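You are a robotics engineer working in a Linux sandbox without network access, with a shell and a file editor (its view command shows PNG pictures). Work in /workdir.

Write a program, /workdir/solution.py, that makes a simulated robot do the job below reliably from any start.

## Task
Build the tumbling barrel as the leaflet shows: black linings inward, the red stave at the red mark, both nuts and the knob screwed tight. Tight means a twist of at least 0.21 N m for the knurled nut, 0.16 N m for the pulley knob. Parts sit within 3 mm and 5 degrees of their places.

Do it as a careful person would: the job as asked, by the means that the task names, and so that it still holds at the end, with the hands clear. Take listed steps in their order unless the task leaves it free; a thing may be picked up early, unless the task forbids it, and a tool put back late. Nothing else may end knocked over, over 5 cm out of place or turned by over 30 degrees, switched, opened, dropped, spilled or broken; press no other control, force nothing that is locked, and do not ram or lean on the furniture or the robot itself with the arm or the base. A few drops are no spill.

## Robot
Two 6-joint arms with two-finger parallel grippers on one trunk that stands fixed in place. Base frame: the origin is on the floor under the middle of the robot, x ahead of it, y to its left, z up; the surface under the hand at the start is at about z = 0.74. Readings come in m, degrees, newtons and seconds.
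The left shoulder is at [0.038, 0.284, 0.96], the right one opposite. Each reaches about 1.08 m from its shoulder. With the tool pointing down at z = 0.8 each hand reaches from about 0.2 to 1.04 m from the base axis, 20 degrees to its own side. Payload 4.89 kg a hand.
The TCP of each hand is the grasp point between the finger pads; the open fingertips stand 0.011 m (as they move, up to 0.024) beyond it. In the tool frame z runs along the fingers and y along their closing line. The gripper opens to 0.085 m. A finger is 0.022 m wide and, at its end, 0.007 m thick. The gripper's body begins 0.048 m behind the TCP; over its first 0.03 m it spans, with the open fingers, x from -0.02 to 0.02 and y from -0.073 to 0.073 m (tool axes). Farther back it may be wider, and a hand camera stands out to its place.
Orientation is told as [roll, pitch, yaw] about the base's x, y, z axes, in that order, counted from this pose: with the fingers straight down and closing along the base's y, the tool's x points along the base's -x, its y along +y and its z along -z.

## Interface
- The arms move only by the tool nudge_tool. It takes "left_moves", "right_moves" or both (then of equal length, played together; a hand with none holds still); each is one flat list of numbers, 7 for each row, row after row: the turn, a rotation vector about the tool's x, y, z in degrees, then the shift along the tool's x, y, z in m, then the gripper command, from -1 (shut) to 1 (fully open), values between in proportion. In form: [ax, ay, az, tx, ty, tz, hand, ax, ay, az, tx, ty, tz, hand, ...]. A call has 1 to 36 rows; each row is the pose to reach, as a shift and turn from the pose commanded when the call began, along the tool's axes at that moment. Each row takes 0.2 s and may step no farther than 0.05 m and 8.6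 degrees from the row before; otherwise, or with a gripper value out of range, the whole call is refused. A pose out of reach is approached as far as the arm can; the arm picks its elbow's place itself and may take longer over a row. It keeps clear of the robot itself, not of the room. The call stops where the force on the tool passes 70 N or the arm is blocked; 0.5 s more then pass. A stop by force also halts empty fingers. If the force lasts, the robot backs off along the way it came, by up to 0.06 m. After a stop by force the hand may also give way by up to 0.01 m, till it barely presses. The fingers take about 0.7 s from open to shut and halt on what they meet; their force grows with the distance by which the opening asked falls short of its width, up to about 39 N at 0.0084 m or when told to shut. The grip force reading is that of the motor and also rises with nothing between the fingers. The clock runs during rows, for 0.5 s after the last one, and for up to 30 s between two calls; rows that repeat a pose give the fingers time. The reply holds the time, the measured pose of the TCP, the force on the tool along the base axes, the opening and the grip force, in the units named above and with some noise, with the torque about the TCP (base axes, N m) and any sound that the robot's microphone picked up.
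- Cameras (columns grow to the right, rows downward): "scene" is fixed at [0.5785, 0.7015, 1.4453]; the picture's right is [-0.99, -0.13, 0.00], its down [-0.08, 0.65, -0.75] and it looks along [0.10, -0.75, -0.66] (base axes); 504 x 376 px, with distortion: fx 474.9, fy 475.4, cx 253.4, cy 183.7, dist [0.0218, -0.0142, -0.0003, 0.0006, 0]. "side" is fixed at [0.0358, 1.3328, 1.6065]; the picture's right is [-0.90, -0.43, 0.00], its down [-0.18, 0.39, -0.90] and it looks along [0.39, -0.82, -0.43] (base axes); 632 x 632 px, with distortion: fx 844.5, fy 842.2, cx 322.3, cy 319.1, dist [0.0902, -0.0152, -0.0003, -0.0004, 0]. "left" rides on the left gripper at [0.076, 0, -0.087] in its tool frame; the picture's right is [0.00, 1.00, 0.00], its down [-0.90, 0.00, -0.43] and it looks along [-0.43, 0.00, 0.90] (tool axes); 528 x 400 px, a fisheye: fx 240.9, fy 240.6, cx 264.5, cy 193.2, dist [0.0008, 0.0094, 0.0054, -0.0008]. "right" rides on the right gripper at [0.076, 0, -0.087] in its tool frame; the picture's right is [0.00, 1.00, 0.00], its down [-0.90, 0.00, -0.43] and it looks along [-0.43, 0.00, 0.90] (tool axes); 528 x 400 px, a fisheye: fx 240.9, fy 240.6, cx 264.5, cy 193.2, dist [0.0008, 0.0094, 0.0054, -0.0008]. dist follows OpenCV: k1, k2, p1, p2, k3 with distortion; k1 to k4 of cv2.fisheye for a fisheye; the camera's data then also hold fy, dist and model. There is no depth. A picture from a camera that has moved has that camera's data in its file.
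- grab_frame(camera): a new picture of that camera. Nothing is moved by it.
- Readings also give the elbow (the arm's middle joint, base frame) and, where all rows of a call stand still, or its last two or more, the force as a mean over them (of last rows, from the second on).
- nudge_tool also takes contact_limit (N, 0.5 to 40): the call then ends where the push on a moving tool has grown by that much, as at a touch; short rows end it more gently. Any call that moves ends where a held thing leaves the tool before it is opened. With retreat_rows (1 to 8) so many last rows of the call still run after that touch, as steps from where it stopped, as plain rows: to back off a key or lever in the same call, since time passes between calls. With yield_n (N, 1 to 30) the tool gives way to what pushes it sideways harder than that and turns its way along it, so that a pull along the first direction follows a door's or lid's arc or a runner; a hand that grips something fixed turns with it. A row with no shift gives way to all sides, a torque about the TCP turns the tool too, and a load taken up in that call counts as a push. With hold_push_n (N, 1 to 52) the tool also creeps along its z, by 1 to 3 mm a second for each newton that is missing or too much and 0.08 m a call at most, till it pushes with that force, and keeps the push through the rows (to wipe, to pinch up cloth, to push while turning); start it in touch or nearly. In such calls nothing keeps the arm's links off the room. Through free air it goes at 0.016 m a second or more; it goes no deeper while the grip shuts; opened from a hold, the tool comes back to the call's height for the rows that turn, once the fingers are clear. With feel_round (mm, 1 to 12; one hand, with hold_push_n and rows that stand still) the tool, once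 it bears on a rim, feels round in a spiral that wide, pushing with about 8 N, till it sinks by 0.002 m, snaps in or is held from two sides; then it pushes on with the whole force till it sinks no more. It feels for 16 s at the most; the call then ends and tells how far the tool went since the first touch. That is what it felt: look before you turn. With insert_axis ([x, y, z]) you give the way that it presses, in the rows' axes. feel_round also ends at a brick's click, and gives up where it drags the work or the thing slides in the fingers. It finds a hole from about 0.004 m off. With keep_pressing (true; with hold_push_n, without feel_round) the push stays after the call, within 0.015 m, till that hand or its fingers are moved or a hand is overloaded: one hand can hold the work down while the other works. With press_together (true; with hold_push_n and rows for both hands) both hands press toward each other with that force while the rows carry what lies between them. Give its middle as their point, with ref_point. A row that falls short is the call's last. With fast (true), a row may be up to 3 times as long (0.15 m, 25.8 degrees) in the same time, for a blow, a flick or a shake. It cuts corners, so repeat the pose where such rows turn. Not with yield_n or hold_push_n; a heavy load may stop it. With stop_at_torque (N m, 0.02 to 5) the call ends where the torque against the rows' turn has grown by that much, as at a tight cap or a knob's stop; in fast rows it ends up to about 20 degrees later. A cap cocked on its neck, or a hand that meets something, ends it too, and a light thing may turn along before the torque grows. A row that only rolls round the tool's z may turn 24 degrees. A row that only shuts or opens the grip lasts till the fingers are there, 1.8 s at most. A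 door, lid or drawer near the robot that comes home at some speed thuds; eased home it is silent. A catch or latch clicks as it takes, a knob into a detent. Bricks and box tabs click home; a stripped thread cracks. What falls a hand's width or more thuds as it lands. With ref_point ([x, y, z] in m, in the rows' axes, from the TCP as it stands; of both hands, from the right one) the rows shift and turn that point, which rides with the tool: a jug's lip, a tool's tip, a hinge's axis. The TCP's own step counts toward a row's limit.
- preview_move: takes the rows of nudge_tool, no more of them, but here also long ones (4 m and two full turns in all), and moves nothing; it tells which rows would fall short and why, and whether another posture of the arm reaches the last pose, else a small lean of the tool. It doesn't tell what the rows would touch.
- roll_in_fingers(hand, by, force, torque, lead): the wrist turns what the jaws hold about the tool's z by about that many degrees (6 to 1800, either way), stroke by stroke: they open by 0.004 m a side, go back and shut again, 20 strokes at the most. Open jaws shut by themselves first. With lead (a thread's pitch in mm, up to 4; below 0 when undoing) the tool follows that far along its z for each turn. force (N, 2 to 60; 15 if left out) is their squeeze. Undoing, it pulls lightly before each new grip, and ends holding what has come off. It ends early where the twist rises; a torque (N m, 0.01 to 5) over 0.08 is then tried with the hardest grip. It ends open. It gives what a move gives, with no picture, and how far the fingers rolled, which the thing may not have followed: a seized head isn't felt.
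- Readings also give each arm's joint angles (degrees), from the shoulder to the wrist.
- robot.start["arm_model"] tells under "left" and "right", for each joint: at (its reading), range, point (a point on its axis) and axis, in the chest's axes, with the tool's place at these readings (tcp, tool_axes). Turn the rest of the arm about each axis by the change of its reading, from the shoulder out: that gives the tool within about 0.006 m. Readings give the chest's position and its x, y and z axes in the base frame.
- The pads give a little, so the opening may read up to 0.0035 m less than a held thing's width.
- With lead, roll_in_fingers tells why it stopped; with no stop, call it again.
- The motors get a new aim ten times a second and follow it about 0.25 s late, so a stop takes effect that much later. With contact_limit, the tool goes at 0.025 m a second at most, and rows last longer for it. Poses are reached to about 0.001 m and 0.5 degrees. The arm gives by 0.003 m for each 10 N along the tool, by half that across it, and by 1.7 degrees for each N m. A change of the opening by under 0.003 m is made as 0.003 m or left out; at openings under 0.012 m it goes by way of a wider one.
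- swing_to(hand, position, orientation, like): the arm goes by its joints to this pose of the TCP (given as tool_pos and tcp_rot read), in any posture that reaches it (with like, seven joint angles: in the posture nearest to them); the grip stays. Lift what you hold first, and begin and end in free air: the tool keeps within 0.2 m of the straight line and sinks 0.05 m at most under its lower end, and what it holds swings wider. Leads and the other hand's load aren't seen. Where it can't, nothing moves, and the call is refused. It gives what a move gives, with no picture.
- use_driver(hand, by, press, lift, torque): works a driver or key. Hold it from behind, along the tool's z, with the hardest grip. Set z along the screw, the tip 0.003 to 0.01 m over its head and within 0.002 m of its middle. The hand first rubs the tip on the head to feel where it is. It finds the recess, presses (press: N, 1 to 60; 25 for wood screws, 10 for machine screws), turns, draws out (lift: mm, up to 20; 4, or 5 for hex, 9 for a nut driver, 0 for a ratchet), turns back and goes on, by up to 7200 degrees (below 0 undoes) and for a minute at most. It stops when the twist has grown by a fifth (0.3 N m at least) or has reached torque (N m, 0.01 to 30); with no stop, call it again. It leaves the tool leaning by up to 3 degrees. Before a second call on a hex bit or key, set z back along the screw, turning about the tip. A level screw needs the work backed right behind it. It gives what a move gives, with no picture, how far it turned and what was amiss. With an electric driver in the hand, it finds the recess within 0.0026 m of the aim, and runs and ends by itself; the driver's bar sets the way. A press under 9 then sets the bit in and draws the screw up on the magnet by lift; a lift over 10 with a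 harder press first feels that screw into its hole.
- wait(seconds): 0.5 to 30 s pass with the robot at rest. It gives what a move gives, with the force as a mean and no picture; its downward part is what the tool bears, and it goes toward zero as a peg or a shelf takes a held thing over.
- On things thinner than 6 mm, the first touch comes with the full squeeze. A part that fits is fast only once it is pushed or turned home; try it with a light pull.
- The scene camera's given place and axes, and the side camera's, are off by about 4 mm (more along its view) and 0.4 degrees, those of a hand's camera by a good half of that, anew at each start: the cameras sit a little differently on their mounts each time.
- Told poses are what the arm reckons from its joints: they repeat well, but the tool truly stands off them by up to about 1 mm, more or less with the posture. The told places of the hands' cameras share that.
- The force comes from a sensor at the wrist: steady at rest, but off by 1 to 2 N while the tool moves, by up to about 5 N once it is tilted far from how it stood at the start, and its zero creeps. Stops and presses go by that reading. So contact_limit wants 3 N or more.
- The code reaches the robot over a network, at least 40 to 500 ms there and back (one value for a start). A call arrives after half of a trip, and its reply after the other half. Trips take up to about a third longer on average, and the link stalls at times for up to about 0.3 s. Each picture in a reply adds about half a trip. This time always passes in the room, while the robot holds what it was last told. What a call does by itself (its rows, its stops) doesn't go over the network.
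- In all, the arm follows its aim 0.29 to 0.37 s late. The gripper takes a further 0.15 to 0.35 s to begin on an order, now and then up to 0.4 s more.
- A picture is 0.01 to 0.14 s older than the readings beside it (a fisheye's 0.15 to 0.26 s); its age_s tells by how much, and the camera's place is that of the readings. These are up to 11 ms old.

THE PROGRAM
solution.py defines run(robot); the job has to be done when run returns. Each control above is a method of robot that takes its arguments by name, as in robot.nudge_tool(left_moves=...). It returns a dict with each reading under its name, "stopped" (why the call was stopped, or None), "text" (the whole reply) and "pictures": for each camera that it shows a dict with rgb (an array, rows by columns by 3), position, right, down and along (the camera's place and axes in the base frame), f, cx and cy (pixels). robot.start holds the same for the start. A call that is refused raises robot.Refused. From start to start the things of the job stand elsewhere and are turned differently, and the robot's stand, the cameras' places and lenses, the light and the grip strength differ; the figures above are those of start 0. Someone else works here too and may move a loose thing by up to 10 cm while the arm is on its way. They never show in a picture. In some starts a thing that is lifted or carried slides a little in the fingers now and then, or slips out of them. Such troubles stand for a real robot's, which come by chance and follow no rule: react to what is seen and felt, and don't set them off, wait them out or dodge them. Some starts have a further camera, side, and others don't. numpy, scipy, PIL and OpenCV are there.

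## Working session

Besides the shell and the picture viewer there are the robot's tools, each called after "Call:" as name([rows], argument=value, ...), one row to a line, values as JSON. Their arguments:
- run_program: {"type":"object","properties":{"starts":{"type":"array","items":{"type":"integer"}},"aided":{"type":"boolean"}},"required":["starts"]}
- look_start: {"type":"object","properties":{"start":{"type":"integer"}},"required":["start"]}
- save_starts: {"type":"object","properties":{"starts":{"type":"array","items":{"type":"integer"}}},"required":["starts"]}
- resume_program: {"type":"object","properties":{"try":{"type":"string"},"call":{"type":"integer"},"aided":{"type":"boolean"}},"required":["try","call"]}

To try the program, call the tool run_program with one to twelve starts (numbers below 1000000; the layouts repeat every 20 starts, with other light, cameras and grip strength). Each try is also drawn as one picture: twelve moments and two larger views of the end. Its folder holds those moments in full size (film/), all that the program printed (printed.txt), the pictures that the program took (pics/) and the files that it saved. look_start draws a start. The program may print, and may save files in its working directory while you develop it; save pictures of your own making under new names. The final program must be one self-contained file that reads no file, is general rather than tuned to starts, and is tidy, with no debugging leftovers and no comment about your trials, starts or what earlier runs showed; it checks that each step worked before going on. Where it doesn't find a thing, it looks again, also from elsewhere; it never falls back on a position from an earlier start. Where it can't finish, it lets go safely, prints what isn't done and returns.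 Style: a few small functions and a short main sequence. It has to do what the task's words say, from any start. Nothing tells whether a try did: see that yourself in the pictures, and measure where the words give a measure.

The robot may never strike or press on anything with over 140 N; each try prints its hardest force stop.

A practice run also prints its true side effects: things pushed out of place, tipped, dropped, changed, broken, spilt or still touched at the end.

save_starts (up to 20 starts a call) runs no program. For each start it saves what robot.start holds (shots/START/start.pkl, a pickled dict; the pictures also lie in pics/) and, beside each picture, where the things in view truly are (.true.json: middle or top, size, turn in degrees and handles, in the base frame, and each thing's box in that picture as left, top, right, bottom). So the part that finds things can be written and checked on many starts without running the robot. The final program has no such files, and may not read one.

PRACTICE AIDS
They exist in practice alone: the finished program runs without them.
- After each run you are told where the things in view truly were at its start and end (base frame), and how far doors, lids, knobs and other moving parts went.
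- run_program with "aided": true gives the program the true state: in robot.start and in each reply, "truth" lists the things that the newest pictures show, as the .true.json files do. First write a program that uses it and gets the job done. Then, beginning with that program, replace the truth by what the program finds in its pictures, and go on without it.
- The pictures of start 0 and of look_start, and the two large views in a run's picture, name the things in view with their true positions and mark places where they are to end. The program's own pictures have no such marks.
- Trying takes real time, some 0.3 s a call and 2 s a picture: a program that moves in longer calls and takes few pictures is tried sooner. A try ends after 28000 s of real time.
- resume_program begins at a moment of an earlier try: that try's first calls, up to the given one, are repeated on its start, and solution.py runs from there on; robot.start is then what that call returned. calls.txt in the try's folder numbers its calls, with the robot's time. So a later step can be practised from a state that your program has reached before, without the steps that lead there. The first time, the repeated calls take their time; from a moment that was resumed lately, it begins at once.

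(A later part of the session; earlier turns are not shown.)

```bash
cd /workdir; cat dev/p4_find.py
```

```text
# ---------------------------------------------------------------- finding things

MAP_LOW, MAP_HIGH, CELL = np.array([0.25, -0.85]), np.array([1.25, 0.6]), 0.0025
PARKING = {"left": (0.35, 0.45), "right": (0.35, -0.35)}
LOOKOUTS = {"left": [(0.6, 0.22), (0.84, 0.2)], "right": [(0.55, -0.33), (0.84, -0.33), (0.8, -0.05), (0.55, 0.0)]}
Block = namedtuple("Block", "pose radius height half", defaults=((0, 0),))


def share(mask, inner, outer):
    """For each cell of a map, the share of a ring round it that lies in the mask."""
    steps = np.arange(-int(outer / CELL), int(outer / CELL) + 1) * CELL
    distance = np.hypot(*np.meshgrid(steps, steps))
    ring = ((distance >= inner) & (distance <= outer)).astype(np.float32)
    return cv2.filter2D(mask.astype(np.float32), -1, ring / ring.sum(), borderType=cv2.BORDER_CONSTANT)


def spots(views, part):
    """Where a patch of the part's colour and size lies on the table: (score, pose), best first."""
    found = []
    for view in views:
        places, colours, seen = view.from_above(MAP_LOW, MAP_HIGH, TABLE + 0.7 * part.height, CELL)
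        inside, around = part.coloured(*hue(colours)) & seen, is_table(*hue(colours)) & seen
        rim = part.radius + 0.003 + 0.3 * part.height
        score = share(inside, 0.4 * part.radius, 0.9 * part.radius) * share(around, rim, rim + 0.008 + 0.1 * rim)
        score = cv2.GaussianBlur(score, (0, 0), 0.1 * part.radius / CELL)
        score /= 1 + 2 * apart(places, view.camera()[0]) ** 2
        for cell in zip(*np.nonzero((score > 0.08) & (score == ndimage.maximum_filter(score, 15)))):
            found.append((score[cell], pose_at(places[cell], TABLE)))
    kept = []
    for score, pose in sorted(found, key=lambda spot: -spot[0]):
        if all(apart(pose, other) > 1.5 * part.radius for _, other in kept):
            kept.append((score, pose))
    return kept


def find_large(views, part, edges, span, least, taken=()):
    """The pose at which the model fits best, of the free places where the part's colour shows; or None."""
    places = [pose for _, pose in spots(views, part) if all(apart(pose, other) > 0.15 for other in taken)]
    fits = [search([min(views, key=lambda view: apart(view.camera()[0], pose))], edges, pose,
                   range(0, part.period, 5), span, free=(0, 1, 2)) for pose in places[:3]]
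    pose, match = max(fits, key=lambda found: found[1], default=(None, 0))
    return pose_at(pose, TABLE, pose[5]) if match > least else None


def turned_to_mark(views, foot):
    """Of the eight turns at which the foot's groove looks the same, the one that has the red mark in its place."""
    mark = [(*(radius * heading(MARK + angle)), FOOT_TOP) for radius in (0.08, 0.087) for angle in (-6, 0, 6)]

    def redness(pose):
        samples = [view.sample(view.project(to_world(pose, mark))) for view in views]
        return sum(np.sum(is_red(*hue(colours)) & seen) for colours, seen in samples)

    return max((foot + 45 * eighth * YAW for eighth in range(8)), key=redness)


def coloured_share(views, part, points):
    """The share of these points, as far as they are in view, that have the part's colour."""
    samples = [view.sample(view.project(points)) for view in views]
    coloured = sum(np.sum(part.coloured(*hue(colours)) & seen, -1) for colours, seen in samples)
    return coloured / np.maximum(sum(seen.sum(-1) for _, seen in samples), points.shape[-2] / 2)


def find_flat(views, part, pose, span, step, free=(0, 1)):
    """The kind and pose of a round part that lies flat about this pose, and by how much it passes as such."""
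    found = []
    for kind in (KNOB, UPTURNED_KNOB) if part is KNOB else (part,):
        at, match = search(views, kind.edges, pose, range(0, kind.period, 5), span, step, free)
        found.append((at, min(match + 0.15 * (part is KNOB) - 0.6, coloured_share(views, part, to_world(at, rims(part))) - 0.15)))
    pose, margin = max(found, key=lambda option: option[1])
    hole, face = (sum(view.sample(view.project(to_world(pose, circle(radius, part.height, ANY, 12)[:, :3])))[0].mean()
                      for view in views) for radius in (0.0015, 0.009))
    return UPTURNED_KNOB if part is KNOB and hole < 0.6 * face else part, pose, margin


def find_lying(views, part, pose, span, step):
    """The pose at which a round part on its rim best covers its colour about this pose, and how well."""
    offsets = np.arange(-span, span + step / 2, step)
    shifts = np.stack(np.meshgrid(offsets, offsets, [0.0]), -1).reshape(-1, 1, 3)
    points, yaws = to_world(pose_at((-part.height / 2, 0), part.width / 2, 0, (0, 90)), rims(part)), np.arange(-90, 90, 7.5)
    scores = np.array([coloured_share(views, part, to_world(pose + yaw * YAW, points) + shifts) for yaw in yaws])
    smooth = ndimage.gaussian_filter(scores.reshape(len(yaws), len(offsets), -1), 0.8, mode=("wrap", "constant", "constant"))
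    i, j = np.unravel_index(smooth.argmax(), scores.shape)
    return pose + pose_at(shifts[j, 0], 0, yaws[i]), scores[i, j]


def square_turn(view, pose):
    """By how much the pulley's square hole is turned from this pose, told by the slopes of brightness round it."""
    points = np.insert(np.mgrid[-25:26, -25:26].transpose(1, 2, 0) * 0.0004, 2, PULLEY.height, -1)
    light = view.sample(view.project(to_world(pose, points)))[0].mean(-1)
    along, across = np.gradient(ndimage.gaussian_filter(light, 1))
    return np.angle(np.sum((along ** 2 + across ** 2) * np.exp(4j * np.arctan2(across, along))), deg=True) / 4


def gap_to(block, points):
    local = (points - block.pose[:3]) @ spin(block.pose)
    aside = np.linalg.norm(np.maximum(np.abs(local[..., :2]) - block.half, 0), axis=-1) - block.radius
    return np.hypot(np.maximum(aside, 0), np.maximum(local[..., 2] - block.height, 0))


class Bench:
    """What is known of the table and of the things on it."""

    def __init__(self):
        self.foot, self.rack, self.stray, self.last_held = None, None, None, np.zeros(6)
        self.stock = [(BAR, pose_at(slot, RACK_FLOOR)) for slot in BAR_SLOTS]
        self.stock += [(STAVE, pose_at(slot, RACK_FLOOR)) for slot in STAVE_SLOTS]
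        self.wanted = [PLATE, SPACER, SPACER, NUT, NUT, PULLEY, KNOB]
        self.loose, self.built, self.tried, self.attempt = [], [], [], 0
        self.ever_bare, self.to_tall = False, np.ones((1, 1))

    def has(self, seat):
        return any(taken is seat for _, taken in self.built)

    def rack_edges(self):
        return np.vstack([RACK.edges] + [shifted(kind.edges, slot) for kind, slot in self.stock])

    def barrel_edges(self):
        """The foot's edges; once the top plate is on, its own and those of the topmost parts on it."""
        parts = [(kind, seat) for kind, seat in self.built if isinstance(kind, Part)]
        edges = np.zeros((0, 12)) if parts else np.vstack([FOOT.edges, ROD_TIPS]) if self.built else FOOT.edges
        for kind, seat in parts:
            edges = np.vstack([edges[apart(edges, seat) > kind.radius + 0.001], shifted(kind.edges, seat)])
        return edges

    def things(self):
        """The kind and pose of the foot and of all that belongs on it."""
        things = [(kind, compose(self.rack, slot)) for kind, slot in self.stock] + self.loose + [(FOOT, self.foot)]
        return things + [(kind, compose(self.foot, seat)) for kind, seat in self.built]

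    def posts(self):
        """The corners of each stave and bar that may hide something, as long as the top plate is not on."""
        return [corners_of(*thing) for thing in self.things() if isinstance(thing[0], Post) and PLATE in self.wanted]

    def blocks(self, but=None):
        """Simple solids that cover the known things."""
        things = self.things()
        blocks = [Block(pose, kind.radius, kind.height) if isinstance(kind, Part)
                  else Block(pose, 0, kind.height, kind.corners.max(0)[:2]) for kind, pose in things if pose is not but]
        blocks += [Block(pose, 0.026, 0.072) for kind, pose in things if pose is not but and kind is PLATE]
        blocks += [Block(compose(self.foot, pose_at((x, 0), 0)), 0.005, ROD_TOP) for x in (-ROD_SPAN, ROD_SPAN)]
        return blocks + [self.rack_block()]

    def rack_block(self):
        return Block(compose(self.rack, pose_at(RACK_BASE[0], 0)), 0, RACK.height, RACK_BASE[1])

    def room(self, points, but=None, over=0):
        """How far each point is from the nearest thing that reaches higher than this over the table."""
        cells = np.moveaxis((points[..., :2] - MAP_LOW) / CELL, -1, 0)
        to_tall = ndimage.map_coordinates(self.to_tall, cells, order=0, mode="nearest")
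        blocks = [block for block in self.blocks(but) if block.pose[2] + block.height > TABLE + over + 0.001]
        return np.min([to_tall] + [gap_to(block, points) for block in blocks], 0)

    def ground(self, places, radius):
        """The height of the highest thing within this radius of each place."""
        points = np.insert(places[..., :2], 2, TABLE, -1)
        return np.max([(block.pose[2] + block.height - TABLE) * (gap_to(block, points) < radius)
                       for block in self.blocks()], 0)

    def read_large(self, views):
        """Finds the foot and the stave holder, if they are not known yet. Returns whether both are."""
        if self.foot is None:
            foot = find_large(views, FOOT, FOOT.edges, 0.012, 0.5)
            self.foot = None if foot is None else turned_to_mark(views, foot)
        if self.rack is None:
            self.rack = find_large(views, RACK, self.rack_edges(), 0.088, 0.33)
        return self.foot is not None and self.rack is not None

    def lacks(self, part):
        return sum(kind is part for kind, _ in self.loose) < sum(kind is part for kind in self.wanted)

    def read_loose(self, views):
        """Finds the parts that still lie on the table. Each place goes to the part that suits it best."""
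        plate = find_large(views, PLATE, PLATE.edges, 0.012, 0.38, [self.foot]) if PLATE in self.wanted else None
        self.loose = [] if plate is None else [(PLATE, plate)]
        barrel = FOOT._replace(height=FOOT_TOP if PLATE in self.wanted else NUT_SEAT)
        beside = [view.without([corners_of(barrel, self.foot)]) for view in views]
        found = [(score * 0.7 ** sum(apart(pose, place) < 0.015 for place in self.tried), part, pose)
                 for part in (SPACER, NUT, PULLEY, KNOB) if self.lacks(part) for score, pose in spots(beside, part)
                 if score > 0.35 and apart(pose, self.foot) > 0.1 and self.room(pose[None, :3], over=np.inf) > 0
                 and gap_to(self.rack_block(), pose[:3]) > 0]
        for _, part, pose in sorted(found, key=lambda spot: -spot[0]):
            if self.lacks(part) and all(apart(pose, other) > max(kind.radius, part.radius) for kind, other in self.loose):
                self.loose.append((part, pose))

    def read_on_top(self, views, part, seat_height):
        """Looks for a part that has fallen on the top plate or over its seat."""
        known = [corners_of(kind, pose) for kind, pose in self.things() if isinstance(kind, Part) and kind.radius < 0.03]
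        views = [view.without(known) for view in views]
        _, pose, margin = max((find_flat(views, part, self.foot + height * UP, 0.1, 0.003, (0, 1, 2, 3, 4))
                               for height in (SPACER_SEAT, seat_height)), key=lambda found: found[2])
        if margin > 0 and pose[2] > TABLE + PLATE_SEAT:
            self.loose.append((part, pose if lean_of(pose) > 6 else pose_at(pose, pose[2], pose[5])))

    def read_table(self, views):
        """Finds the table's front and right edges, and where tall things such as the leaflet stand."""
        maps = [view.from_above(MAP_LOW, MAP_HIGH, TABLE, CELL) for view in views]
        bare = np.any([is_table(*hue(colours)) & seen for _, colours, seen in maps], 0)
        labels, _ = ndimage.label(ndimage.binary_opening(bare, iterations=3))
        self.ever_bare |= labels == np.bincount(labels[labels > 0]).argmax()
        self.front, self.wall = MAP_LOW + CELL * np.array([np.argmax(self.ever_bare.sum(k) > 80) for k in (1, 0)])
        points = np.insert(maps[0][0], 2, TABLE, -1)
        unknown = ~self.ever_bare & (points[..., 0] > self.front)
        unknown &= np.min([gap_to(block, points) for block in self.blocks()], 0) > 0.015
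        self.to_tall = CELL * ndimage.distance_transform_edt(ndimage.distance_transform_edt(unknown) * CELL < 0.02) - 0.02


def park(arm):
    arm.travel(pose_at(PARKING[arm.side], 1.22), 1.06)


def overview(arm, again=0):
    """Views of the table from above; from other places each time that it is taken again."""
    views, yaw = [], (0, 70, -70, 140)[again % 4]
    for x, y in LOOKOUTS[arm.side]:
        arm.travel(arm.within_reach(pose_at((x, y + 0.07 * (again % 4) * arm.inward), 1.06, yaw)), 1.06)
        views.append(look(arm))
    return views


def survey(left, right, bench):
    """Finds everything on the table."""
    for again in range(3):
        views = overview(left, again)
        park(left)
        views += overview(right, again)
        if bench.read_large(views):
            bench.read_loose(views)
            bench.read_table(views)
            right.wall = bench.wall
            return
        park(right)
    raise Trouble("the barrel's foot or the stave holder is not to be seen")


def look_over(arm, bench, again=0):
    views = overview(arm, again)
    bench.read_loose(views)
    bench.read_table(views)


def place_of(arm, bench, part):
    """Where such a part lies, any on the barrel first; the table is looked over again while none is known."""
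    for again in range(4):
        known = [pose for kind, pose in bench.loose if kind is part]
        if known:
            return min(known, key=lambda pose: apart(pose, arm.base) - 10 * pose[2])
        look_over(arm, bench, again)
    raise Trouble(f"the {part.name} is not to be seen")


def carried_solids(arm):
    """The corners of what the hand holds."""
    return [] if arm.load is None else [corners_of(arm.load[0], compose(arm.pose, arm.load[1]))]


def measure_barrel(arm, bench, calibrate=False):
    """Updates the barrel's pose from three views, and returns them. Calibrating also measures the camera's mount."""
    if calibrate:
        arm.opening = 0.085
    for _ in range(3):
        views, middle = [], bearing(bench.foot[:3] - arm.base)
        for turned, z, ahead in ((-85, 0.94, 0.03), (0, 1.02, -0.06), (85, 0.94, 0.03)):
            z, ahead = (z, ahead) if calibrate else (1.05, -0.04)
            arm.travel(arm.within_reach(pose_at(bench.foot[:2] + ahead * heading(middle + turned), z, middle + turned)), z)
            views.append(look(arm).without(carried_solids(arm)))
        pose, match = fit([view.without(bench.posts()) for view in views], bench.barrel_edges(), bench.foot,
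                          reaches=(14, 9, 5, 3, 1.5, 1.5) if calibrate else (5, 3, 1.5), calibrate=calibrate)
        if match > (0.6 if calibrate else 0.4) and apart(pose, bench.foot) < 0.02:
            bench.foot = pose
            return views
        bench.foot, _ = search(views, bench.barrel_edges(), bench.foot, range(-20, 21, 5), 0.12)
    raise Trouble("the barrel is not to be seen")


def barrel_has_moved(bench, view, slack=0.0018):
    pose, match = fit([view.without(carried_solids(view.arm) + bench.posts())], bench.barrel_edges(), bench.foot)
    return match < 0.3 or apart(pose, bench.foot) > slack or abs(pose[5] - bench.foot[5]) > 1400 * slack


def measure_rack(arm, bench):
    """Looks down at the stave holder and updates its pose."""
    for again in range(4):
        yaw = (0, 0, 90, -90)[again]
        arm.travel(arm.within_reach(pose_at(bench.rack[:2] + 0.05 * heading(yaw), 1.02, yaw)))
        view = look(arm)
        pose, match = fit([view], bench.rack_edges(), bench.rack, reaches=(6, 4, 2.5, 1.5))
        if match > 0.43:
            bench.rack = pose
            return
        pose, match = search([view], bench.rack_edges(), bench.rack, range(-45, 46, 5), 0.12)
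        if match > 0.33:
            bench.rack = pose
    raise Trouble("the stave holder is not to be seen")


def read_staves(arm, bench):
    """Looks at the staves from one side. Puts the red one first and notes which way each black lining faces."""
    arm.travel(arm.within_reach(arm.easiest(compose(bench.rack, pose_at((-0.1, 0), 0.28)))))
    view = look(arm)

    def colour(slot, x, z):
        points = to_world(compose(bench.rack, slot), [(x, y, z) for y in np.linspace(-0.015, 0.015, 7)])
        return hue(np.median(view.sample(view.project(points))[0], 0))

    slots = sorted((pose_at(slot, RACK_FLOOR) for slot in STAVE_SLOTS), key=lambda slot: -colour(slot, 0, 0.12)[0])
    slots[1:] = sorted(slots[1:], key=lambda slot: apart(compose(bench.rack, slot), bench.foot))
    if not is_red(*colour(slots[0], 0, 0.12)):
        raise Trouble("the red stave is not to be seen")
    faces = [colour(slot, -0.005, 0.1) for slot in slots]
    bench.stock[2:] = [(STAVE, slot + 180 * YAW * (red - blue < 0.3)) for slot, (red, blue, _) in zip(slots, faces)]


def has_slid(view):
    """Whether the held part has moved in the fingers."""
    part, held = view.arm.load
    edges = circle(0.0279, PULLEY.height, ANY, 48, shows=-1) if part is PULLEY else part.edges
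    return abs(fit([view.from_hand()], edges, held, (0,), (7, 3, 1.5))[0][0] - held[0]) > 0.0023


def slide_of_post(view):
    """How far the held post has slid along the fingers: its ends must show as edges, its top as plain."""
    kind, held = view.arm.load
    view, rings = view.from_hand(), to_world(held, kind.corners).reshape(4, 4, 3)
    shifts = np.mgrid[-4:5, 0:1, -64:7].reshape(3, -1).T * (0.0004, 0, 0.0005)

    def strength(ring, side, inward=0):
        ends = sorted(rings[ring] + (inward, 0, 0), key=lambda corner: side * corner[0])[:2]
        pixels = view.project(np.linspace(*ends, 9)[2:-2] + shifts[:, None])
        step = np.linalg.norm(np.log(view.sample(pixels + (0, 1))[0] / view.sample(pixels - (0, 1))[0]).mean(1), axis=1)
        return step / (step + 0.2)

    score = 0.7 * strength(0, 1) + 0.4 * strength(2, 1) + 0.6 * strength(3, 1) + strength(3, -1)
    score -= np.max([strength(3, -1, -inward) for inward in np.arange(0.004, np.ptp(rings[..., 0]) - 0.004, 0.001)], 0)
    slide = shifts[np.argmax(score + 0.15 * (np.abs(shifts[:, 2]) < 0.0015)), 2]
    return slide * (slide < -0.0025)


def views_round(arm, place, again=0):
    """Views of a place from above and from four sides."""
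    arm.opening, views = 0.085, []
    for turned, back in ((-135, 0.09), (-45, 0.09), (0, -0.06), (45, 0.09), (135, 0.09)):
        yaw = arm.swing(place) + turned + 20 * (0, 1, -1)[again % 3]
        arm.travel(arm.within_reach(pose_at(place[:2] - back * heading(yaw), 0.98, yaw)), 0.98)
        views.append(look(arm))
    return views


def likeness(view, bench, kind):
    """How well each pixel suits a post's plain faces, and how well a stave's lining or a bar's shaded sides."""
    red, blue, light = hue(cv2.GaussianBlur(view.rgb, (0, 0), 0.7))
    if kind is STAVE:
        unexplained = view.without([corners_of(*thing) for thing in bench.things()]).clear
        suits = ((red - blue > 0.18) * (light > 0.1) * np.where(unexplained, 1, 0.55),
                 (red - blue < 0.3) & (light < np.where(blue - red < 0.27, 0.45, 0.3)))
    else:
        white = (blue - red > 0.04) & (blue - red < 0.25) & (light > 0.45)
        white &= cv2.blur(np.float32(white), (45, 45)) < 0.45
        suits = white & (light > 1), np.maximum(0.65 * white, 0.45 * is_table(red, blue, light))
    return cv2.GaussianBlur(np.float32((2 * np.dstack(suits) - 1) * view.clear[..., None]), (0, 0), 1.2)


def guess_post(views, bench, kind, near, tilt):
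    """Poses with about this tilt at which a post covers most of its colours: random ones, improved by trial."""
    random, half = np.random.default_rng(0), np.ptp(kind.corners, axis=0) / 2
    normals = np.eye(3)[random.choice(3, 200, p=1 / half / np.sum(1 / half))] * random.choice([-1, 1], (200, 1))
    points = np.where(normals, normals, random.uniform(-1, 1, (200, 3))) * half
    lined = (normals[:, 0] > 0) & np.all(np.abs(points[:, 1:]) < (0.021, 0.045), 1)
    maps = [likeness(view, bench, kind) for view in views]

    def cover(middles, turns, count):
        places, outward = middles[:, None] + points[:count] @ turns.swapaxes(1, 2), normals[:count] @ turns.swapaxes(1, 2)
        second = lined[:count] if kind is STAVE else outward[..., 2] < 0.6
        total = 0
        for view, suits in zip(views, maps):
            rays = view.camera()[0] - places
            size = np.maximum(np.sum(outward * rays, -1), 0) / np.linalg.norm(rays, axis=-1)
            found = cv2.remap(suits, np.float32(view.project(places)), None, cv2.INTER_LINEAR)
            total += np.mean(size * np.where(second, found[..., 1], found[..., 0]), 1)
        lowest = middles[:, 2] - np.abs(turns[:, 2]) @ half - TABLE
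        astray = (middles[:, 0] < bench.front) | (bench.room(middles, over=np.inf) < 0.02)
        return total - astray - 100 * np.abs(lowest - np.clip(lowest, 0, FOOT_TOP))

    angles = random.uniform(0, 360, 15000), tilt * random.choice([-1, 1, -0.87, 0.87], 15000)
    turns = Rotation.from_euler("ZY", np.transpose(angles), degrees=True).as_matrix()
    middles = np.insert(random.normal(near[:2], 0.02 + tilt / 1500, (15000, 2)), 2, TABLE + np.abs(turns[:, 2]) @ half, 1)
    middles[::2, 2] += bench.ground(middles[::2], 0.001)
    scores = cover(middles, turns, 40)
    for keep, spread in zip(np.linspace(100, 30, 16).astype(int), np.geomspace(1, 0.15, 16)):
        best = np.argsort(-scores)[:keep]
        change = random.normal(0, spread, (16, keep, 6)) * random.integers(0, 2, (16, keep, 6)) * (10, 10, 10, 10, 10, 20)
        change[:2] = [[0 * YAW], [180 * YAW]]
        middles = (middles[best] + change[..., :3] / 1000).reshape(-1, 3)
        turns = np.tile(turns[best], (16, 1, 1)) @ turn(change[..., 3:].reshape(-1, 3))
        scores = cover(middles, turns, 200)
        kept = scores.reshape(16, keep).argmax(0) * keep + np.arange(keep)
        middles, turns, scores = middles[kept], turns[kept], scores[kept]
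    order = np.argsort(-scores)
    for rank, i in enumerate(order):
        if scores[i] > 0 and np.all(apart(middles[order[:rank]], middles[i]) > 0.015):
            axes = turns[i] @ turn([180 * (turns[i][2, 2] < 0), 0, 0])
            yield pose_of(middles[i] - half[2] * axes[:, 2], axes)


def foot_first(views, pose, near):
    """A stave's pose, counted from the end with the wide bare margin, or else from the end nearer to its fall."""
    def doubt(pose):
        margin = to_world(pose, [(0.005, y, z) for y in (-0.012, 0, 0.012) for z in (0.013, 0.015, 0.017)])
        rays = np.array([view.camera()[0] - margin[4] for view in views])
        facing = np.maximum(rays @ spin(pose)[:, 0] / np.linalg.norm(rays, axis=1) - 0.2, 0)
        light = facing @ [view.sample(view.project(margin))[0].mean() for view in views]
        return np.linalg.norm(pose[:3] - near[:3]) - 10 * light

    return min(pose, end_for_end(STAVE, pose), key=doubt)


def laid_flat(views, kind, pose):
    """The best fit of a fallen post among the poses that lie flat on the table."""
    under = as_fallen(kind, pose)[1]
    lying = compose(inverse(under), pose)
    flat, match = fit(views, shifted(outline(kind), lying), pose_at(under, TABLE, under[5]), reaches=(6, 4, 2, 1.5))
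    return compose(flat, lying), match + 0.2 * (match > 0.5)


def find_post(views, bench, kind, near):
    """The pose of a stave or bar that stands or lies about this place; None if it is not to be seen."""
    views = [view.without(bench.posts()) for view in views]
    guesses = [pose for tilt in (0, 90) for pose in guess_post(views, bench, kind, near, tilt)]
    if kind is STAVE:
        guesses += [end_for_end(kind, pose) for pose in guesses]
    else:
        guesses += [pose + roll * YAW for pose in guesses for roll in (30, 60)]
    fits = [fit(views, outline(kind), pose, range(6), (4, 3, 2, 1.5, 1.5)) for pose in guesses]
    fits += [laid_flat(views, kind, pose) for pose, _ in fits if abs(lean_of(pose) - 90) < 15]
    pose, match = max(fits, key=lambda found: found[1], default=(None, 0))
    if match < 0.47:
        return None
    if kind is STAVE:
        pose = foot_first(views, pose, near)
    if lean_of(pose) < 3:
        pose = pose_at(to_world(pose, kind.height / 2 * UP[:3]), pose[2], pose[5])
    lowest = corners_of(kind, pose)[:, 2].min() - TABLE
    return pose - lowest * (lowest < 0.0045) * UP
```

```bash
cd /workdir; cat dev/p5_hand.py
```

```text
# ---------------------------------------------------------------- picking up and putting down

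def clearance(arm, bench, pose, opening, but):
    """How far the hand and wrist keep from the table and all but one thing on it; -1 if out of reach."""
    joints = arm.wrist(pose)
    if joints is None:
        return -1
    half, tip = opening / 2, fingertip(opening)
    fingers = [(x, side * (half + 0.006), tip - 0.008, 0.008) for x in (-0.005, 0.005) for side in (1, -1)]
    fingers += [(0, side * (half + 0.012), tip - 0.035, 0.018) for side in (1, -1)]
    body = [(0, y, -0.065, 0.024) for y in (-0.052, 0, 0.052)] + [(0, 0, z, 0.04) for z in (-0.11, -0.15, -0.19)]
    spheres = np.array(fingers + body + [(0.077, 0, -0.103, 0.03), (-0.04, 0, -0.105, 0.026)])
    points = np.vstack([spheres[:, :3] @ tool_axes(pose).T + pose[:3], joints])
    room = np.minimum(bench.room(points, but), points[:, 2] - TABLE)
    room[:len(fingers)] = bench.room(points[:len(fingers)], but, 0 if but is None else but[2] - TABLE)
    return np.min(np.minimum(room, points[:, 1] - bench.wall) - [*spheres[:, 3], 0.06, 0.06, 0.06])


def best_of(arm, bench, poses, opening, but, limits=1):
    """Of these tool poses, the one with room enough on its way in that twists the wrist least, and that room."""
    poses = [arm.easiest(pose) for pose in poses]
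    rooms = [min(clearance(arm, bench, backed(pose, back), opening, but) for back in (0, 0.03, 0.06)) for pose in poses]
    return max(zip(poses, np.minimum(rooms, limits)),
               key=lambda option: min(option[1], 0.02) - 2e-5 * abs(option[0][5] - arm.swing(option[0])))


def grasp_at(part, pose, yaw, lean):
    """The tool pose that has the part between the pads, with the fingertips just over its shoulder."""
    tip = fingertip(part.width)
    pad = turn([0, lean, 0]) @ [0.011 * lean / 45, 0, 0.005 - tip]
    height = part.shoulder + 0.0015 + np.abs(heading(lean)) @ [tip, 0.011]
    return compose(pose + yaw * YAW, pose_at((-pad[0], 0), height, 0, (0, lean)))


def plan_grasp(arm, bench, part, pose):
    """A grasp from straight above, or a leaning one where reach or room ask for it."""
    options = []
    for lean in (0, 15, 25, 35):
        yaws = (-90, 90) if part is PLATE and not lean else range(0, 360, 10)
        poses = [grasp_at(part, pose, yaw, side) for yaw in yaws for side in {lean, -lean}]
        options.append(best_of(arm, bench, poses, part.width + 0.022, pose))
        if options[-1][1] > 0.006:
            break
    grasp, room = max(options, key=lambda option: option[1])
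    if room < -0.003:
        raise Trouble(f"there is no room to take the {part.name}")
    return grasp


def sight(view, part, pose):
    """The kind and exact pose of a part that was seen near this pose."""
    if part is PLATE:
        seen, match = search([view], part.edges, pose, range(-10, 11, 5), 0.012, 0.002)
        if match > 0.35:
            return part, seen
    else:
        kind, seen, margin = find_flat([view], part, pose, 0.02, 0.002)
        if part is PULLEY and margin > -0.08:
            return kind, seen + square_turn(view, seen) * YAW
        if margin > 0:
            return kind, seen
        seen, score = find_lying([view], part, pose, 0.021, 0.0015)
        if score > 0.7:
            return on_its_rim(part), seen
    raise Trouble(f"the {part.name} is no longer where it was")


def close_on(arm, kind, grasp, pose):
    """Goes down to the grasp, grips the thing that stands at this pose and lifts it a little."""
    arm.go(backed(grasp, 0.045 if isinstance(kind, Post) else 0.03))
    if arm.feel(grasp, step=0.005, limit=8):
        raise Trouble(f"something is in the way to the {kind.name}")
    if abs(arm.grip(0) - kind.width) > 0.003:
        raise Trouble(f"the fingers missed the {kind.name}")
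    held = compose(inverse(arm.pose), pose)
    arm.load = kind, held * [1, 0, 1, 0, 1, 1]
    arm.go(grasp + 0.025 * UP, step=0.01)


def draw_clear(arm, bench, kind, pose):
    """Draws a thing toward the open table, with the shut fingertips on its top."""
    ways = np.array([np.outer((0.02, 0.04, 0.06), [*heading(angle), 0]) for angle in range(0, 360, 15)])
    points = to_world(pose, np.outer((-1, 0, 1), (kind.radius, 0, 0))) + ways[:, :, None]
    room = np.min([bench.room(points), points[..., 0] - bench.front, 0.95 - apart(points, arm.base)], 0)
    shift = pose_at(ways[np.argmax(np.sum(np.sqrt(np.maximum(room, 0)), (1, 2))), -1], 0)
    top, places = kind._replace(width=0, shoulder=kind.height), [compose(pose, pose_at((0, y), 0)) for y in (-0.004, 0, 0.004)]
    for lean in (0, 25, 45):
        touches = [arm.easiest(grasp_at(top, place, yaw, lean)) for place in places for yaw in range(0, 360, 30)]
        touch, room = best_of(arm, bench, touches, 0, pose, [clearance(arm, bench, at + shift, 0, pose) for at in touches])
        if room > -0.005:
            arm.opening, bench.last_held = 0, bench.last_held + shift
            arm.travel(backed(touch, 0.03))
            arm.feel(touch - 0.004 * UP, limit=4)
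            arm.play(arm.rows_to(arm.aim + shift, step=0.004), hold_push_n=5)
            return


def pick_fallen(arm, bench, kind, pose):
    """Takes a thing that does not stand right by its sides: at a lean, to turn it up, or else to lay it elsewhere."""
    is_post, options = isinstance(kind.raised, Post), []
    arm.opening = kind.width + 0.018
    for lean in (45, 30, 0) if is_post else (45, 0):
        # Between the corners of leaning pads a stave swivels unless it is held near its middle.
        offsets = [lean / 7000] if not is_post else (0.004, 0.012, -0.004) if lean else (0, 0.02, -0.02, 0.04, -0.04)
        for yaw in range(0, 360, max(kind.period, 15)):
            end = pose + yaw * YAW
            places = [compose(end, pose_at((x, 0), 0)) for x in offsets]
            grasps = [grasp_at(kind, place, side, lean) for place in places for side in ((0,) if lean else (0, 180))]
            grasp, room = best_of(arm, bench, grasps, arm.opening, pose)
            options.append((room, lean, grasp, end))
        if max(option[0] for option in options) > 0.002:
            break
    room, lean, grasp, end = max(options, key=lambda option: option[0])
    if room < -0.004:
        draw_clear(arm, bench, kind, pose)
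        raise Trouble(f"there was no room to take the {kind.name}")
    arm.travel(backed(grasp, 0.06))
    if lean:
        kind, end = kind.raised, compose(end, pose_at((-kind.raised.height / 2, 0), kind.height / 2, 0, (0, 90)))
    close_on(arm, kind, grasp, end)


def pick_up(arm, bench, part, pose):
    """Takes the loose part that was seen at this pose."""
    bench.tried.append(pose)
    grasp = plan_grasp(arm, bench, part, pose)
    bench.loose = [item for item in bench.loose if item[1] is not pose]
    arm.opening = part.width + 0.022
    arm.travel(backed(grasp, 0.06))
    kind, seen = sight(look(arm), part, pose)
    if kind is part:
        close_on(arm, part, grasp + pose_at(seen - pose, 0), seen)
    else:
        pick_fallen(arm, bench, kind, seen)


def tool_at(arm, pose):
    """The tool pose that has the held thing at this pose."""
    return compose(pose, inverse(arm.load[1]))


def carry(arm, bench, goal):
    """Takes the held thing to this tool pose, no higher than is needed, so that it cannot fall far."""
    kind, held = arm.load

    def at(pose, height):
        return arm.within_reach(pose + (height - pose[2]) * UP)

    def is_clear(pose):
        corners = corners_of(kind, compose(pose, held))
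        middle = corners.mean(0)
        ground = TABLE + bench.ground(middle, apart(corners, middle).max() + 0.015)
        return corners[:, 2].min() > ground + 0.015 and clearance(arm, bench, pose, kind.width, None) > 0.008

    change = goal - arm.aim
    shares = np.linspace(0, 1, 3 + int(np.linalg.norm(change[:2]) / 0.02 + np.linalg.norm(change[3:]) / 10))
    way = arm.aim + change * np.minimum(1, np.outer(shares, (1, 1, 1, 2, 2, 2)))
    swings = np.array([arm.swing(pose) for pose in way])
    way[:, 5] += swings - swings[0] - (swings[-1] - swings[0]) * np.minimum(1, 2 * shares)
    heights = [next((z for z in np.arange(0.79, 1.03, 0.015) if is_clear(at(pose, z))), 1.03) for pose in way]
    arm.go(*map(at, way, ndimage.maximum_filter1d(heights, 3)), goal, step=0.025)


def let_go(arm, spread=0.014):
    arm.grip(arm.width + spread)
    arm.load = None
    arm.go(arm.within_reach(backed(arm.aim, 0.05)))


def free_spot(arm, bench, radius, near, avoid=()):
    """The nearest bare place with room to work at."""
    steps = np.arange(-0.4, 0.41, 0.01)
    points = np.stack(np.meshgrid(near[0] + steps, near[1] + steps, [TABLE]), -1).reshape(-1, 3)
    room = np.min([bench.room(points), points[:, 0] - bench.front, *[gap_to(block, points) for block in avoid]], 0) - radius
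    good = (points[:, 0] > bench.front + radius + 0.025) & (points[:, 1] > bench.wall + 0.21)
    good &= (apart(points, arm.base) > 0.36) & (apart(points, arm.base) < 0.84) & (arm.inward * points[:, 1] < 0.35)
    return points[np.argmax(np.minimum(room, 0.045) - 0.05 * apart(points, near) - ~good)]


def plan_set_down(arm, bench, radius, avoid):
    """A free spot for the held thing and the tool pose there; if it has yet to be turned up, with room for that."""
    kind, options = arm.load[0], []
    while len(options) < 6 and all(room < 0.002 for _, _, room in options):
        spot = free_spot(arm, bench, radius, arm.aim, [*avoid, *[Block(tried, 0, 0.1) for tried, _, _ in options]])
        places = [pose_at(spot, TABLE, yaw) for yaw in range(0, 360, 15)]
        later = [best_of(arm, bench, [grasp_at(kind, place, 0, 45)], kind.width + 0.018, None)[1] if kind.raised else 1
                 for place in places]
        poses = [tool_at(arm, place) for place in places]
        options.append((places[0], *best_of(arm, bench, poses, kind.width + 0.014, None, later)))
    return max(options, key=lambda option: option[2])[:2]


def set_aside(arm, bench, avoid=()):
    """Puts the held thing down at a free place."""
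    kind, held = arm.load
    parts = [part for part in bench.wanted if part.name == kind.name][:1]
    spot, target = plan_set_down(arm, bench, kind.radius if parts and not kind.raised else 0.06, avoid)
    carry(arm, bench, target + 0.025 * UP)
    arm.settle()
    arm.feel(target - 0.006 * UP, limit=4)
    bench.last_held = pose_at(spot, TABLE, compose(arm.pose, held)[5])
    bench.loose += [(part, bench.last_held) for part in parts]
    let_go(arm)


def fetch(arm, bench, part):
    """Gets a part upright into the upright hand. One that had to be taken otherwise is first put down anew."""
    pose = place_of(arm, bench, part)
    for _ in range(6):
        pick_up(arm, bench, part, pose)
        if arm.load[0] is part and lean_of(arm.aim) < 5:
            return
        set_aside(arm, bench)
        pose = bench.last_held
    raise Trouble(f"the {part.name} cannot be taken from above")


def turn_on_rim(arm, bench):
    """Gives the held part the first of the two quarter turns that bring its other face up."""
    part, held = arm.load
    upturned = part._replace(raised=on_its_rim(part))
    arm.load = upturned, held
    set_aside(arm, bench)
    pick_fallen(arm, bench, upturned, bench.loose.pop()[1])
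    set_aside(arm, bench)


def top_grasp(arm, bench, kind, pose, seat):
    """The tool pose that takes a post by its top, from a side that suits its seat in the foot."""
    grips = [pose_at((0, 0), kind.height - 0.011, side) for side in (-90, 90)]
    goals = [arm.easiest(compose(compose(bench.foot, seat), grip)) for grip in grips]
    ease = [1 if kind is BAR else (126 - abs(goal[5] - arm.swing(goal))) / 43 for goal in goals]
    arm.opening = kind.width + 0.016
    return best_of(arm, bench, [compose(pose, grip) for grip in grips], arm.opening, pose, ease)[0]


def draw_post(arm, bench, seat):
    """Takes the next stave or bar from its slot."""
    kind, slot = bench.stock[0]
    pose = compose(bench.rack, slot)
    grasp = top_grasp(arm, bench, kind, pose, seat)
    arm.travel(arm.within_reach(grasp + 0.073 * UP), 0.96)
    rack, match = fit([look(arm)], bench.rack_edges(), bench.rack)
    if match < 0.25 or apart(rack, bench.rack) > 0.003:
        raise Trouble("the stave holder is no longer where it was")
    bench.stock, bench.stray, bench.last_held = bench.stock[1:], kind, pose
    close_on(arm, kind, grasp, pose)


def retake_post(arm, bench, seat):
    """Finds the post that was dropped or put aside and takes it by its top. A fallen one is stood up first."""
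    kind, misses = bench.stray, 0
    for again in range(8):
        near = bench.last_held + pose_at(0.1 * (misses > 1) * heading(120 * misses), 0)
        pose = find_post(views_round(arm, near, again), bench, kind, near)
        if pose is None:
            misses += 1
            continue
        bench.last_held, misses = compose(pose, kind.height / 3 * UP), 0
        if lean_of(pose) < 40:
            grasp = top_grasp(arm, bench, kind, pose, seat)
            arm.travel(arm.within_reach(backed(grasp, 0.06)))
            return close_on(arm, kind, grasp, pose)
        pick_fallen(arm, bench, *as_fallen(kind, pose))
        set_aside(arm, bench)
        bench.last_held = compose(bench.last_held, pose_at((-0.01, 0), 0))
    raise Trouble(f"the {kind.name} is not to be seen standing")


def route(arm, bench, start, goal):
    """A level way for a post that keeps off tall things, the table's edge and the limit of the arm's reach."""
    steps = np.arange(-90, 91) * 0.005
    points = np.stack(np.meshgrid(goal[0] + steps, goal[1] + steps, [TABLE], indexing="ij"), -1)[:, :, 0]
    room = np.minimum(bench.room(points, over=FOOT_TOP), bench.room(points, over=np.inf) - 0.05)
    price = np.exp((0.047 - room) / 0.004) + 100 * np.maximum(bench.front + 0.09 - points[..., 0], 0)
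    price = np.pad((price + 1e4 * (apart(points, arm.base) > 0.895))[1:-1, 1:-1], 1, constant_values=np.inf)
    cost, lengths = np.where(apart(points, goal) < 0.001, 0, np.inf), np.hypot(*np.mgrid[-1:2, -1:2])
    for _ in range(200):
        cost = np.minimum(cost, ndimage.grey_erosion(cost, structure=-lengths) + price)
    cells = [np.array(np.unravel_index(apart(points, start).argmin(), cost.shape))]
    while cost[tuple(cells[-1])] > 0:
        i, j = cells[-1] - 1
        cells.append(cells[-1] - 1 + np.unravel_index((cost[i:i + 3, j:j + 3] + lengths + 1e9 * (lengths == 0)).argmin(), (3, 3)))
    places = ndimage.uniform_filter1d(points[tuple(np.transpose(cells))][:, :2], 3, axis=0, mode="nearest")
    return np.vstack([start[:2], places[2:-2:2], goal[:2]])


def carry_post(arm, bench, goal):
    """Takes the held post to this pose, low down, so that it cannot fall far. Returns the last view.

    Before the post passes over anything higher, it is checked how it sits in the fingers.
    """
    kind, start = arm.load[0], compose(arm.aim, arm.load[1])
    places = route(arm, bench, start, goal)
    way = np.linspace(pose_at(start, goal[2], start[5]), goal, len(places))
    way[:, :2] = places
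    stops = sorted({0, *np.flatnonzero(np.diff(bench.ground(places, kind.radius + 0.003)) > 0.004), len(way) - 1})
    for first, last in zip([0] + stops, stops):
        if arm.feel(*[tool_at(arm, pose) for pose in way[first:last + 1]], step=0.015):
            raise Trouble(f"something is in the way of the {kind.name}")
        view = look(arm)
        arm.load = kind, arm.load[1] + slide_of_post(view) * UP
        if arm.load[1][2] + kind.height < -0.013:
            raise Trouble(f"the {kind.name} has slid too far in the fingers")
    return view


# ---------------------------------------------------------------- fitting and screwing

def tool_for(arm, bench, seat, roll=0):
    """The tool pose that brings the held thing to its seat in the barrel, with the wrist near this roll."""
    poses = [arm.easiest(tool_at(arm, compose(bench.foot, seat + yaw * YAW))) for yaw in range(0, 360, arm.load[0].period)]
    return min(poses, key=lambda pose: abs(pose[5] - arm.swing(pose) - roll))


def line_up(arm, bench, seat, height, roll=0):
    """Carries the held thing over its seat and makes sure of the barrel's place. Returns the tool pose at the seat."""
    target = tool_for(arm, bench, seat, roll)
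    carry(arm, bench, arm.within_reach(target + (height - target[2]) * UP))
    view = look(arm)
    if bench.attempt < 3 and has_slid(view):
        raise Trouble(f"the {arm.load[0].name} has slid in the fingers")
    if arm.load[0] is not PLATE and barrel_has_moved(bench, view):
        measure_barrel(arm, bench)
        target = tool_for(arm, bench, seat, roll)
        arm.travel(arm.within_reach(target + (height - target[2]) * UP), height)
    return target


def press_home(arm, target, slack):
    """Lowers the held thing until it rests at the target; where it catches on a rim, feels for the way in."""
    kind = arm.load[0]
    for spiral in (0, 0, 0, 3, 6):
        if spiral:
            arm.play([arm.aim] * 3, hold_push_n=8, feel_round=spiral)
        arm.feel(arm.aim + (target[2] - 0.004 - arm.aim[2]) * UP)
        if abs(arm.width - kind.width) > 0.003:
            break
        if arm.pose[2] < target[2] + slack:
            return
    raise Trouble(f"the {kind.name} does not go home")


def roll_down(arm, part, by, step, **options):
    """Turns the gripped part clockwise and follows its thread; takes a new grip first if the wrist is at its end.

    Returns how far the hand turned and whether the twist stopped it.
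    """
    if arm.aim[5] - min(by, 54) < arm.swing(arm.aim) - 155:
        arm.grip(part.width + 0.009)
        arm.go(arm.aim + (arm.swing(arm.aim) + 155 - arm.aim[5]) * YAW, roll=23.5)
        arm.settle()
        if abs(arm.grip(0) - part.width) > 0.003:
            raise Trouble(f"the fingers missed the {part.name}")
    start = arm.aim
    by = min(by, start[5] - arm.swing(start) + 155)
    stopped = arm.play(arm.rows_to(start - by * (YAW + PITCH / 360 * UP), roll=step), **options)
    return start[5] - arm.aim[5], "torque" in (stopped or "")


def run_down(arm, part):
    """Gives the part the five turns for which it runs free, or fewer if it resists."""
    left, stops = 5 * 360, 0
    while left > 1 and stops < 3:
        turned, stopped = roll_down(arm, part, left, 23.5, stop_at_torque=0.15)
        left, stops = left - turned, stops + stopped


def tighten(arm, part, twist, beyond):
    """Turns the part on until it resists with this twist, and makes sure of that over up to so many degrees more."""
    for _ in range(40):
        if roll_down(arm, part, 54, 3, stop_at_torque=twist)[1] or arm.twist > twist:
            felt = []
            while 6 * len(felt) < beyond and max(felt, default=0) < 1.4 * twist:
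                roll_down(arm, part, 6, 6)
                felt.append(arm.twist)
            if max(felt, default=twist) > 0.7 * twist:
                return
    raise Trouble(f"the {part.name} does not get tight")
```

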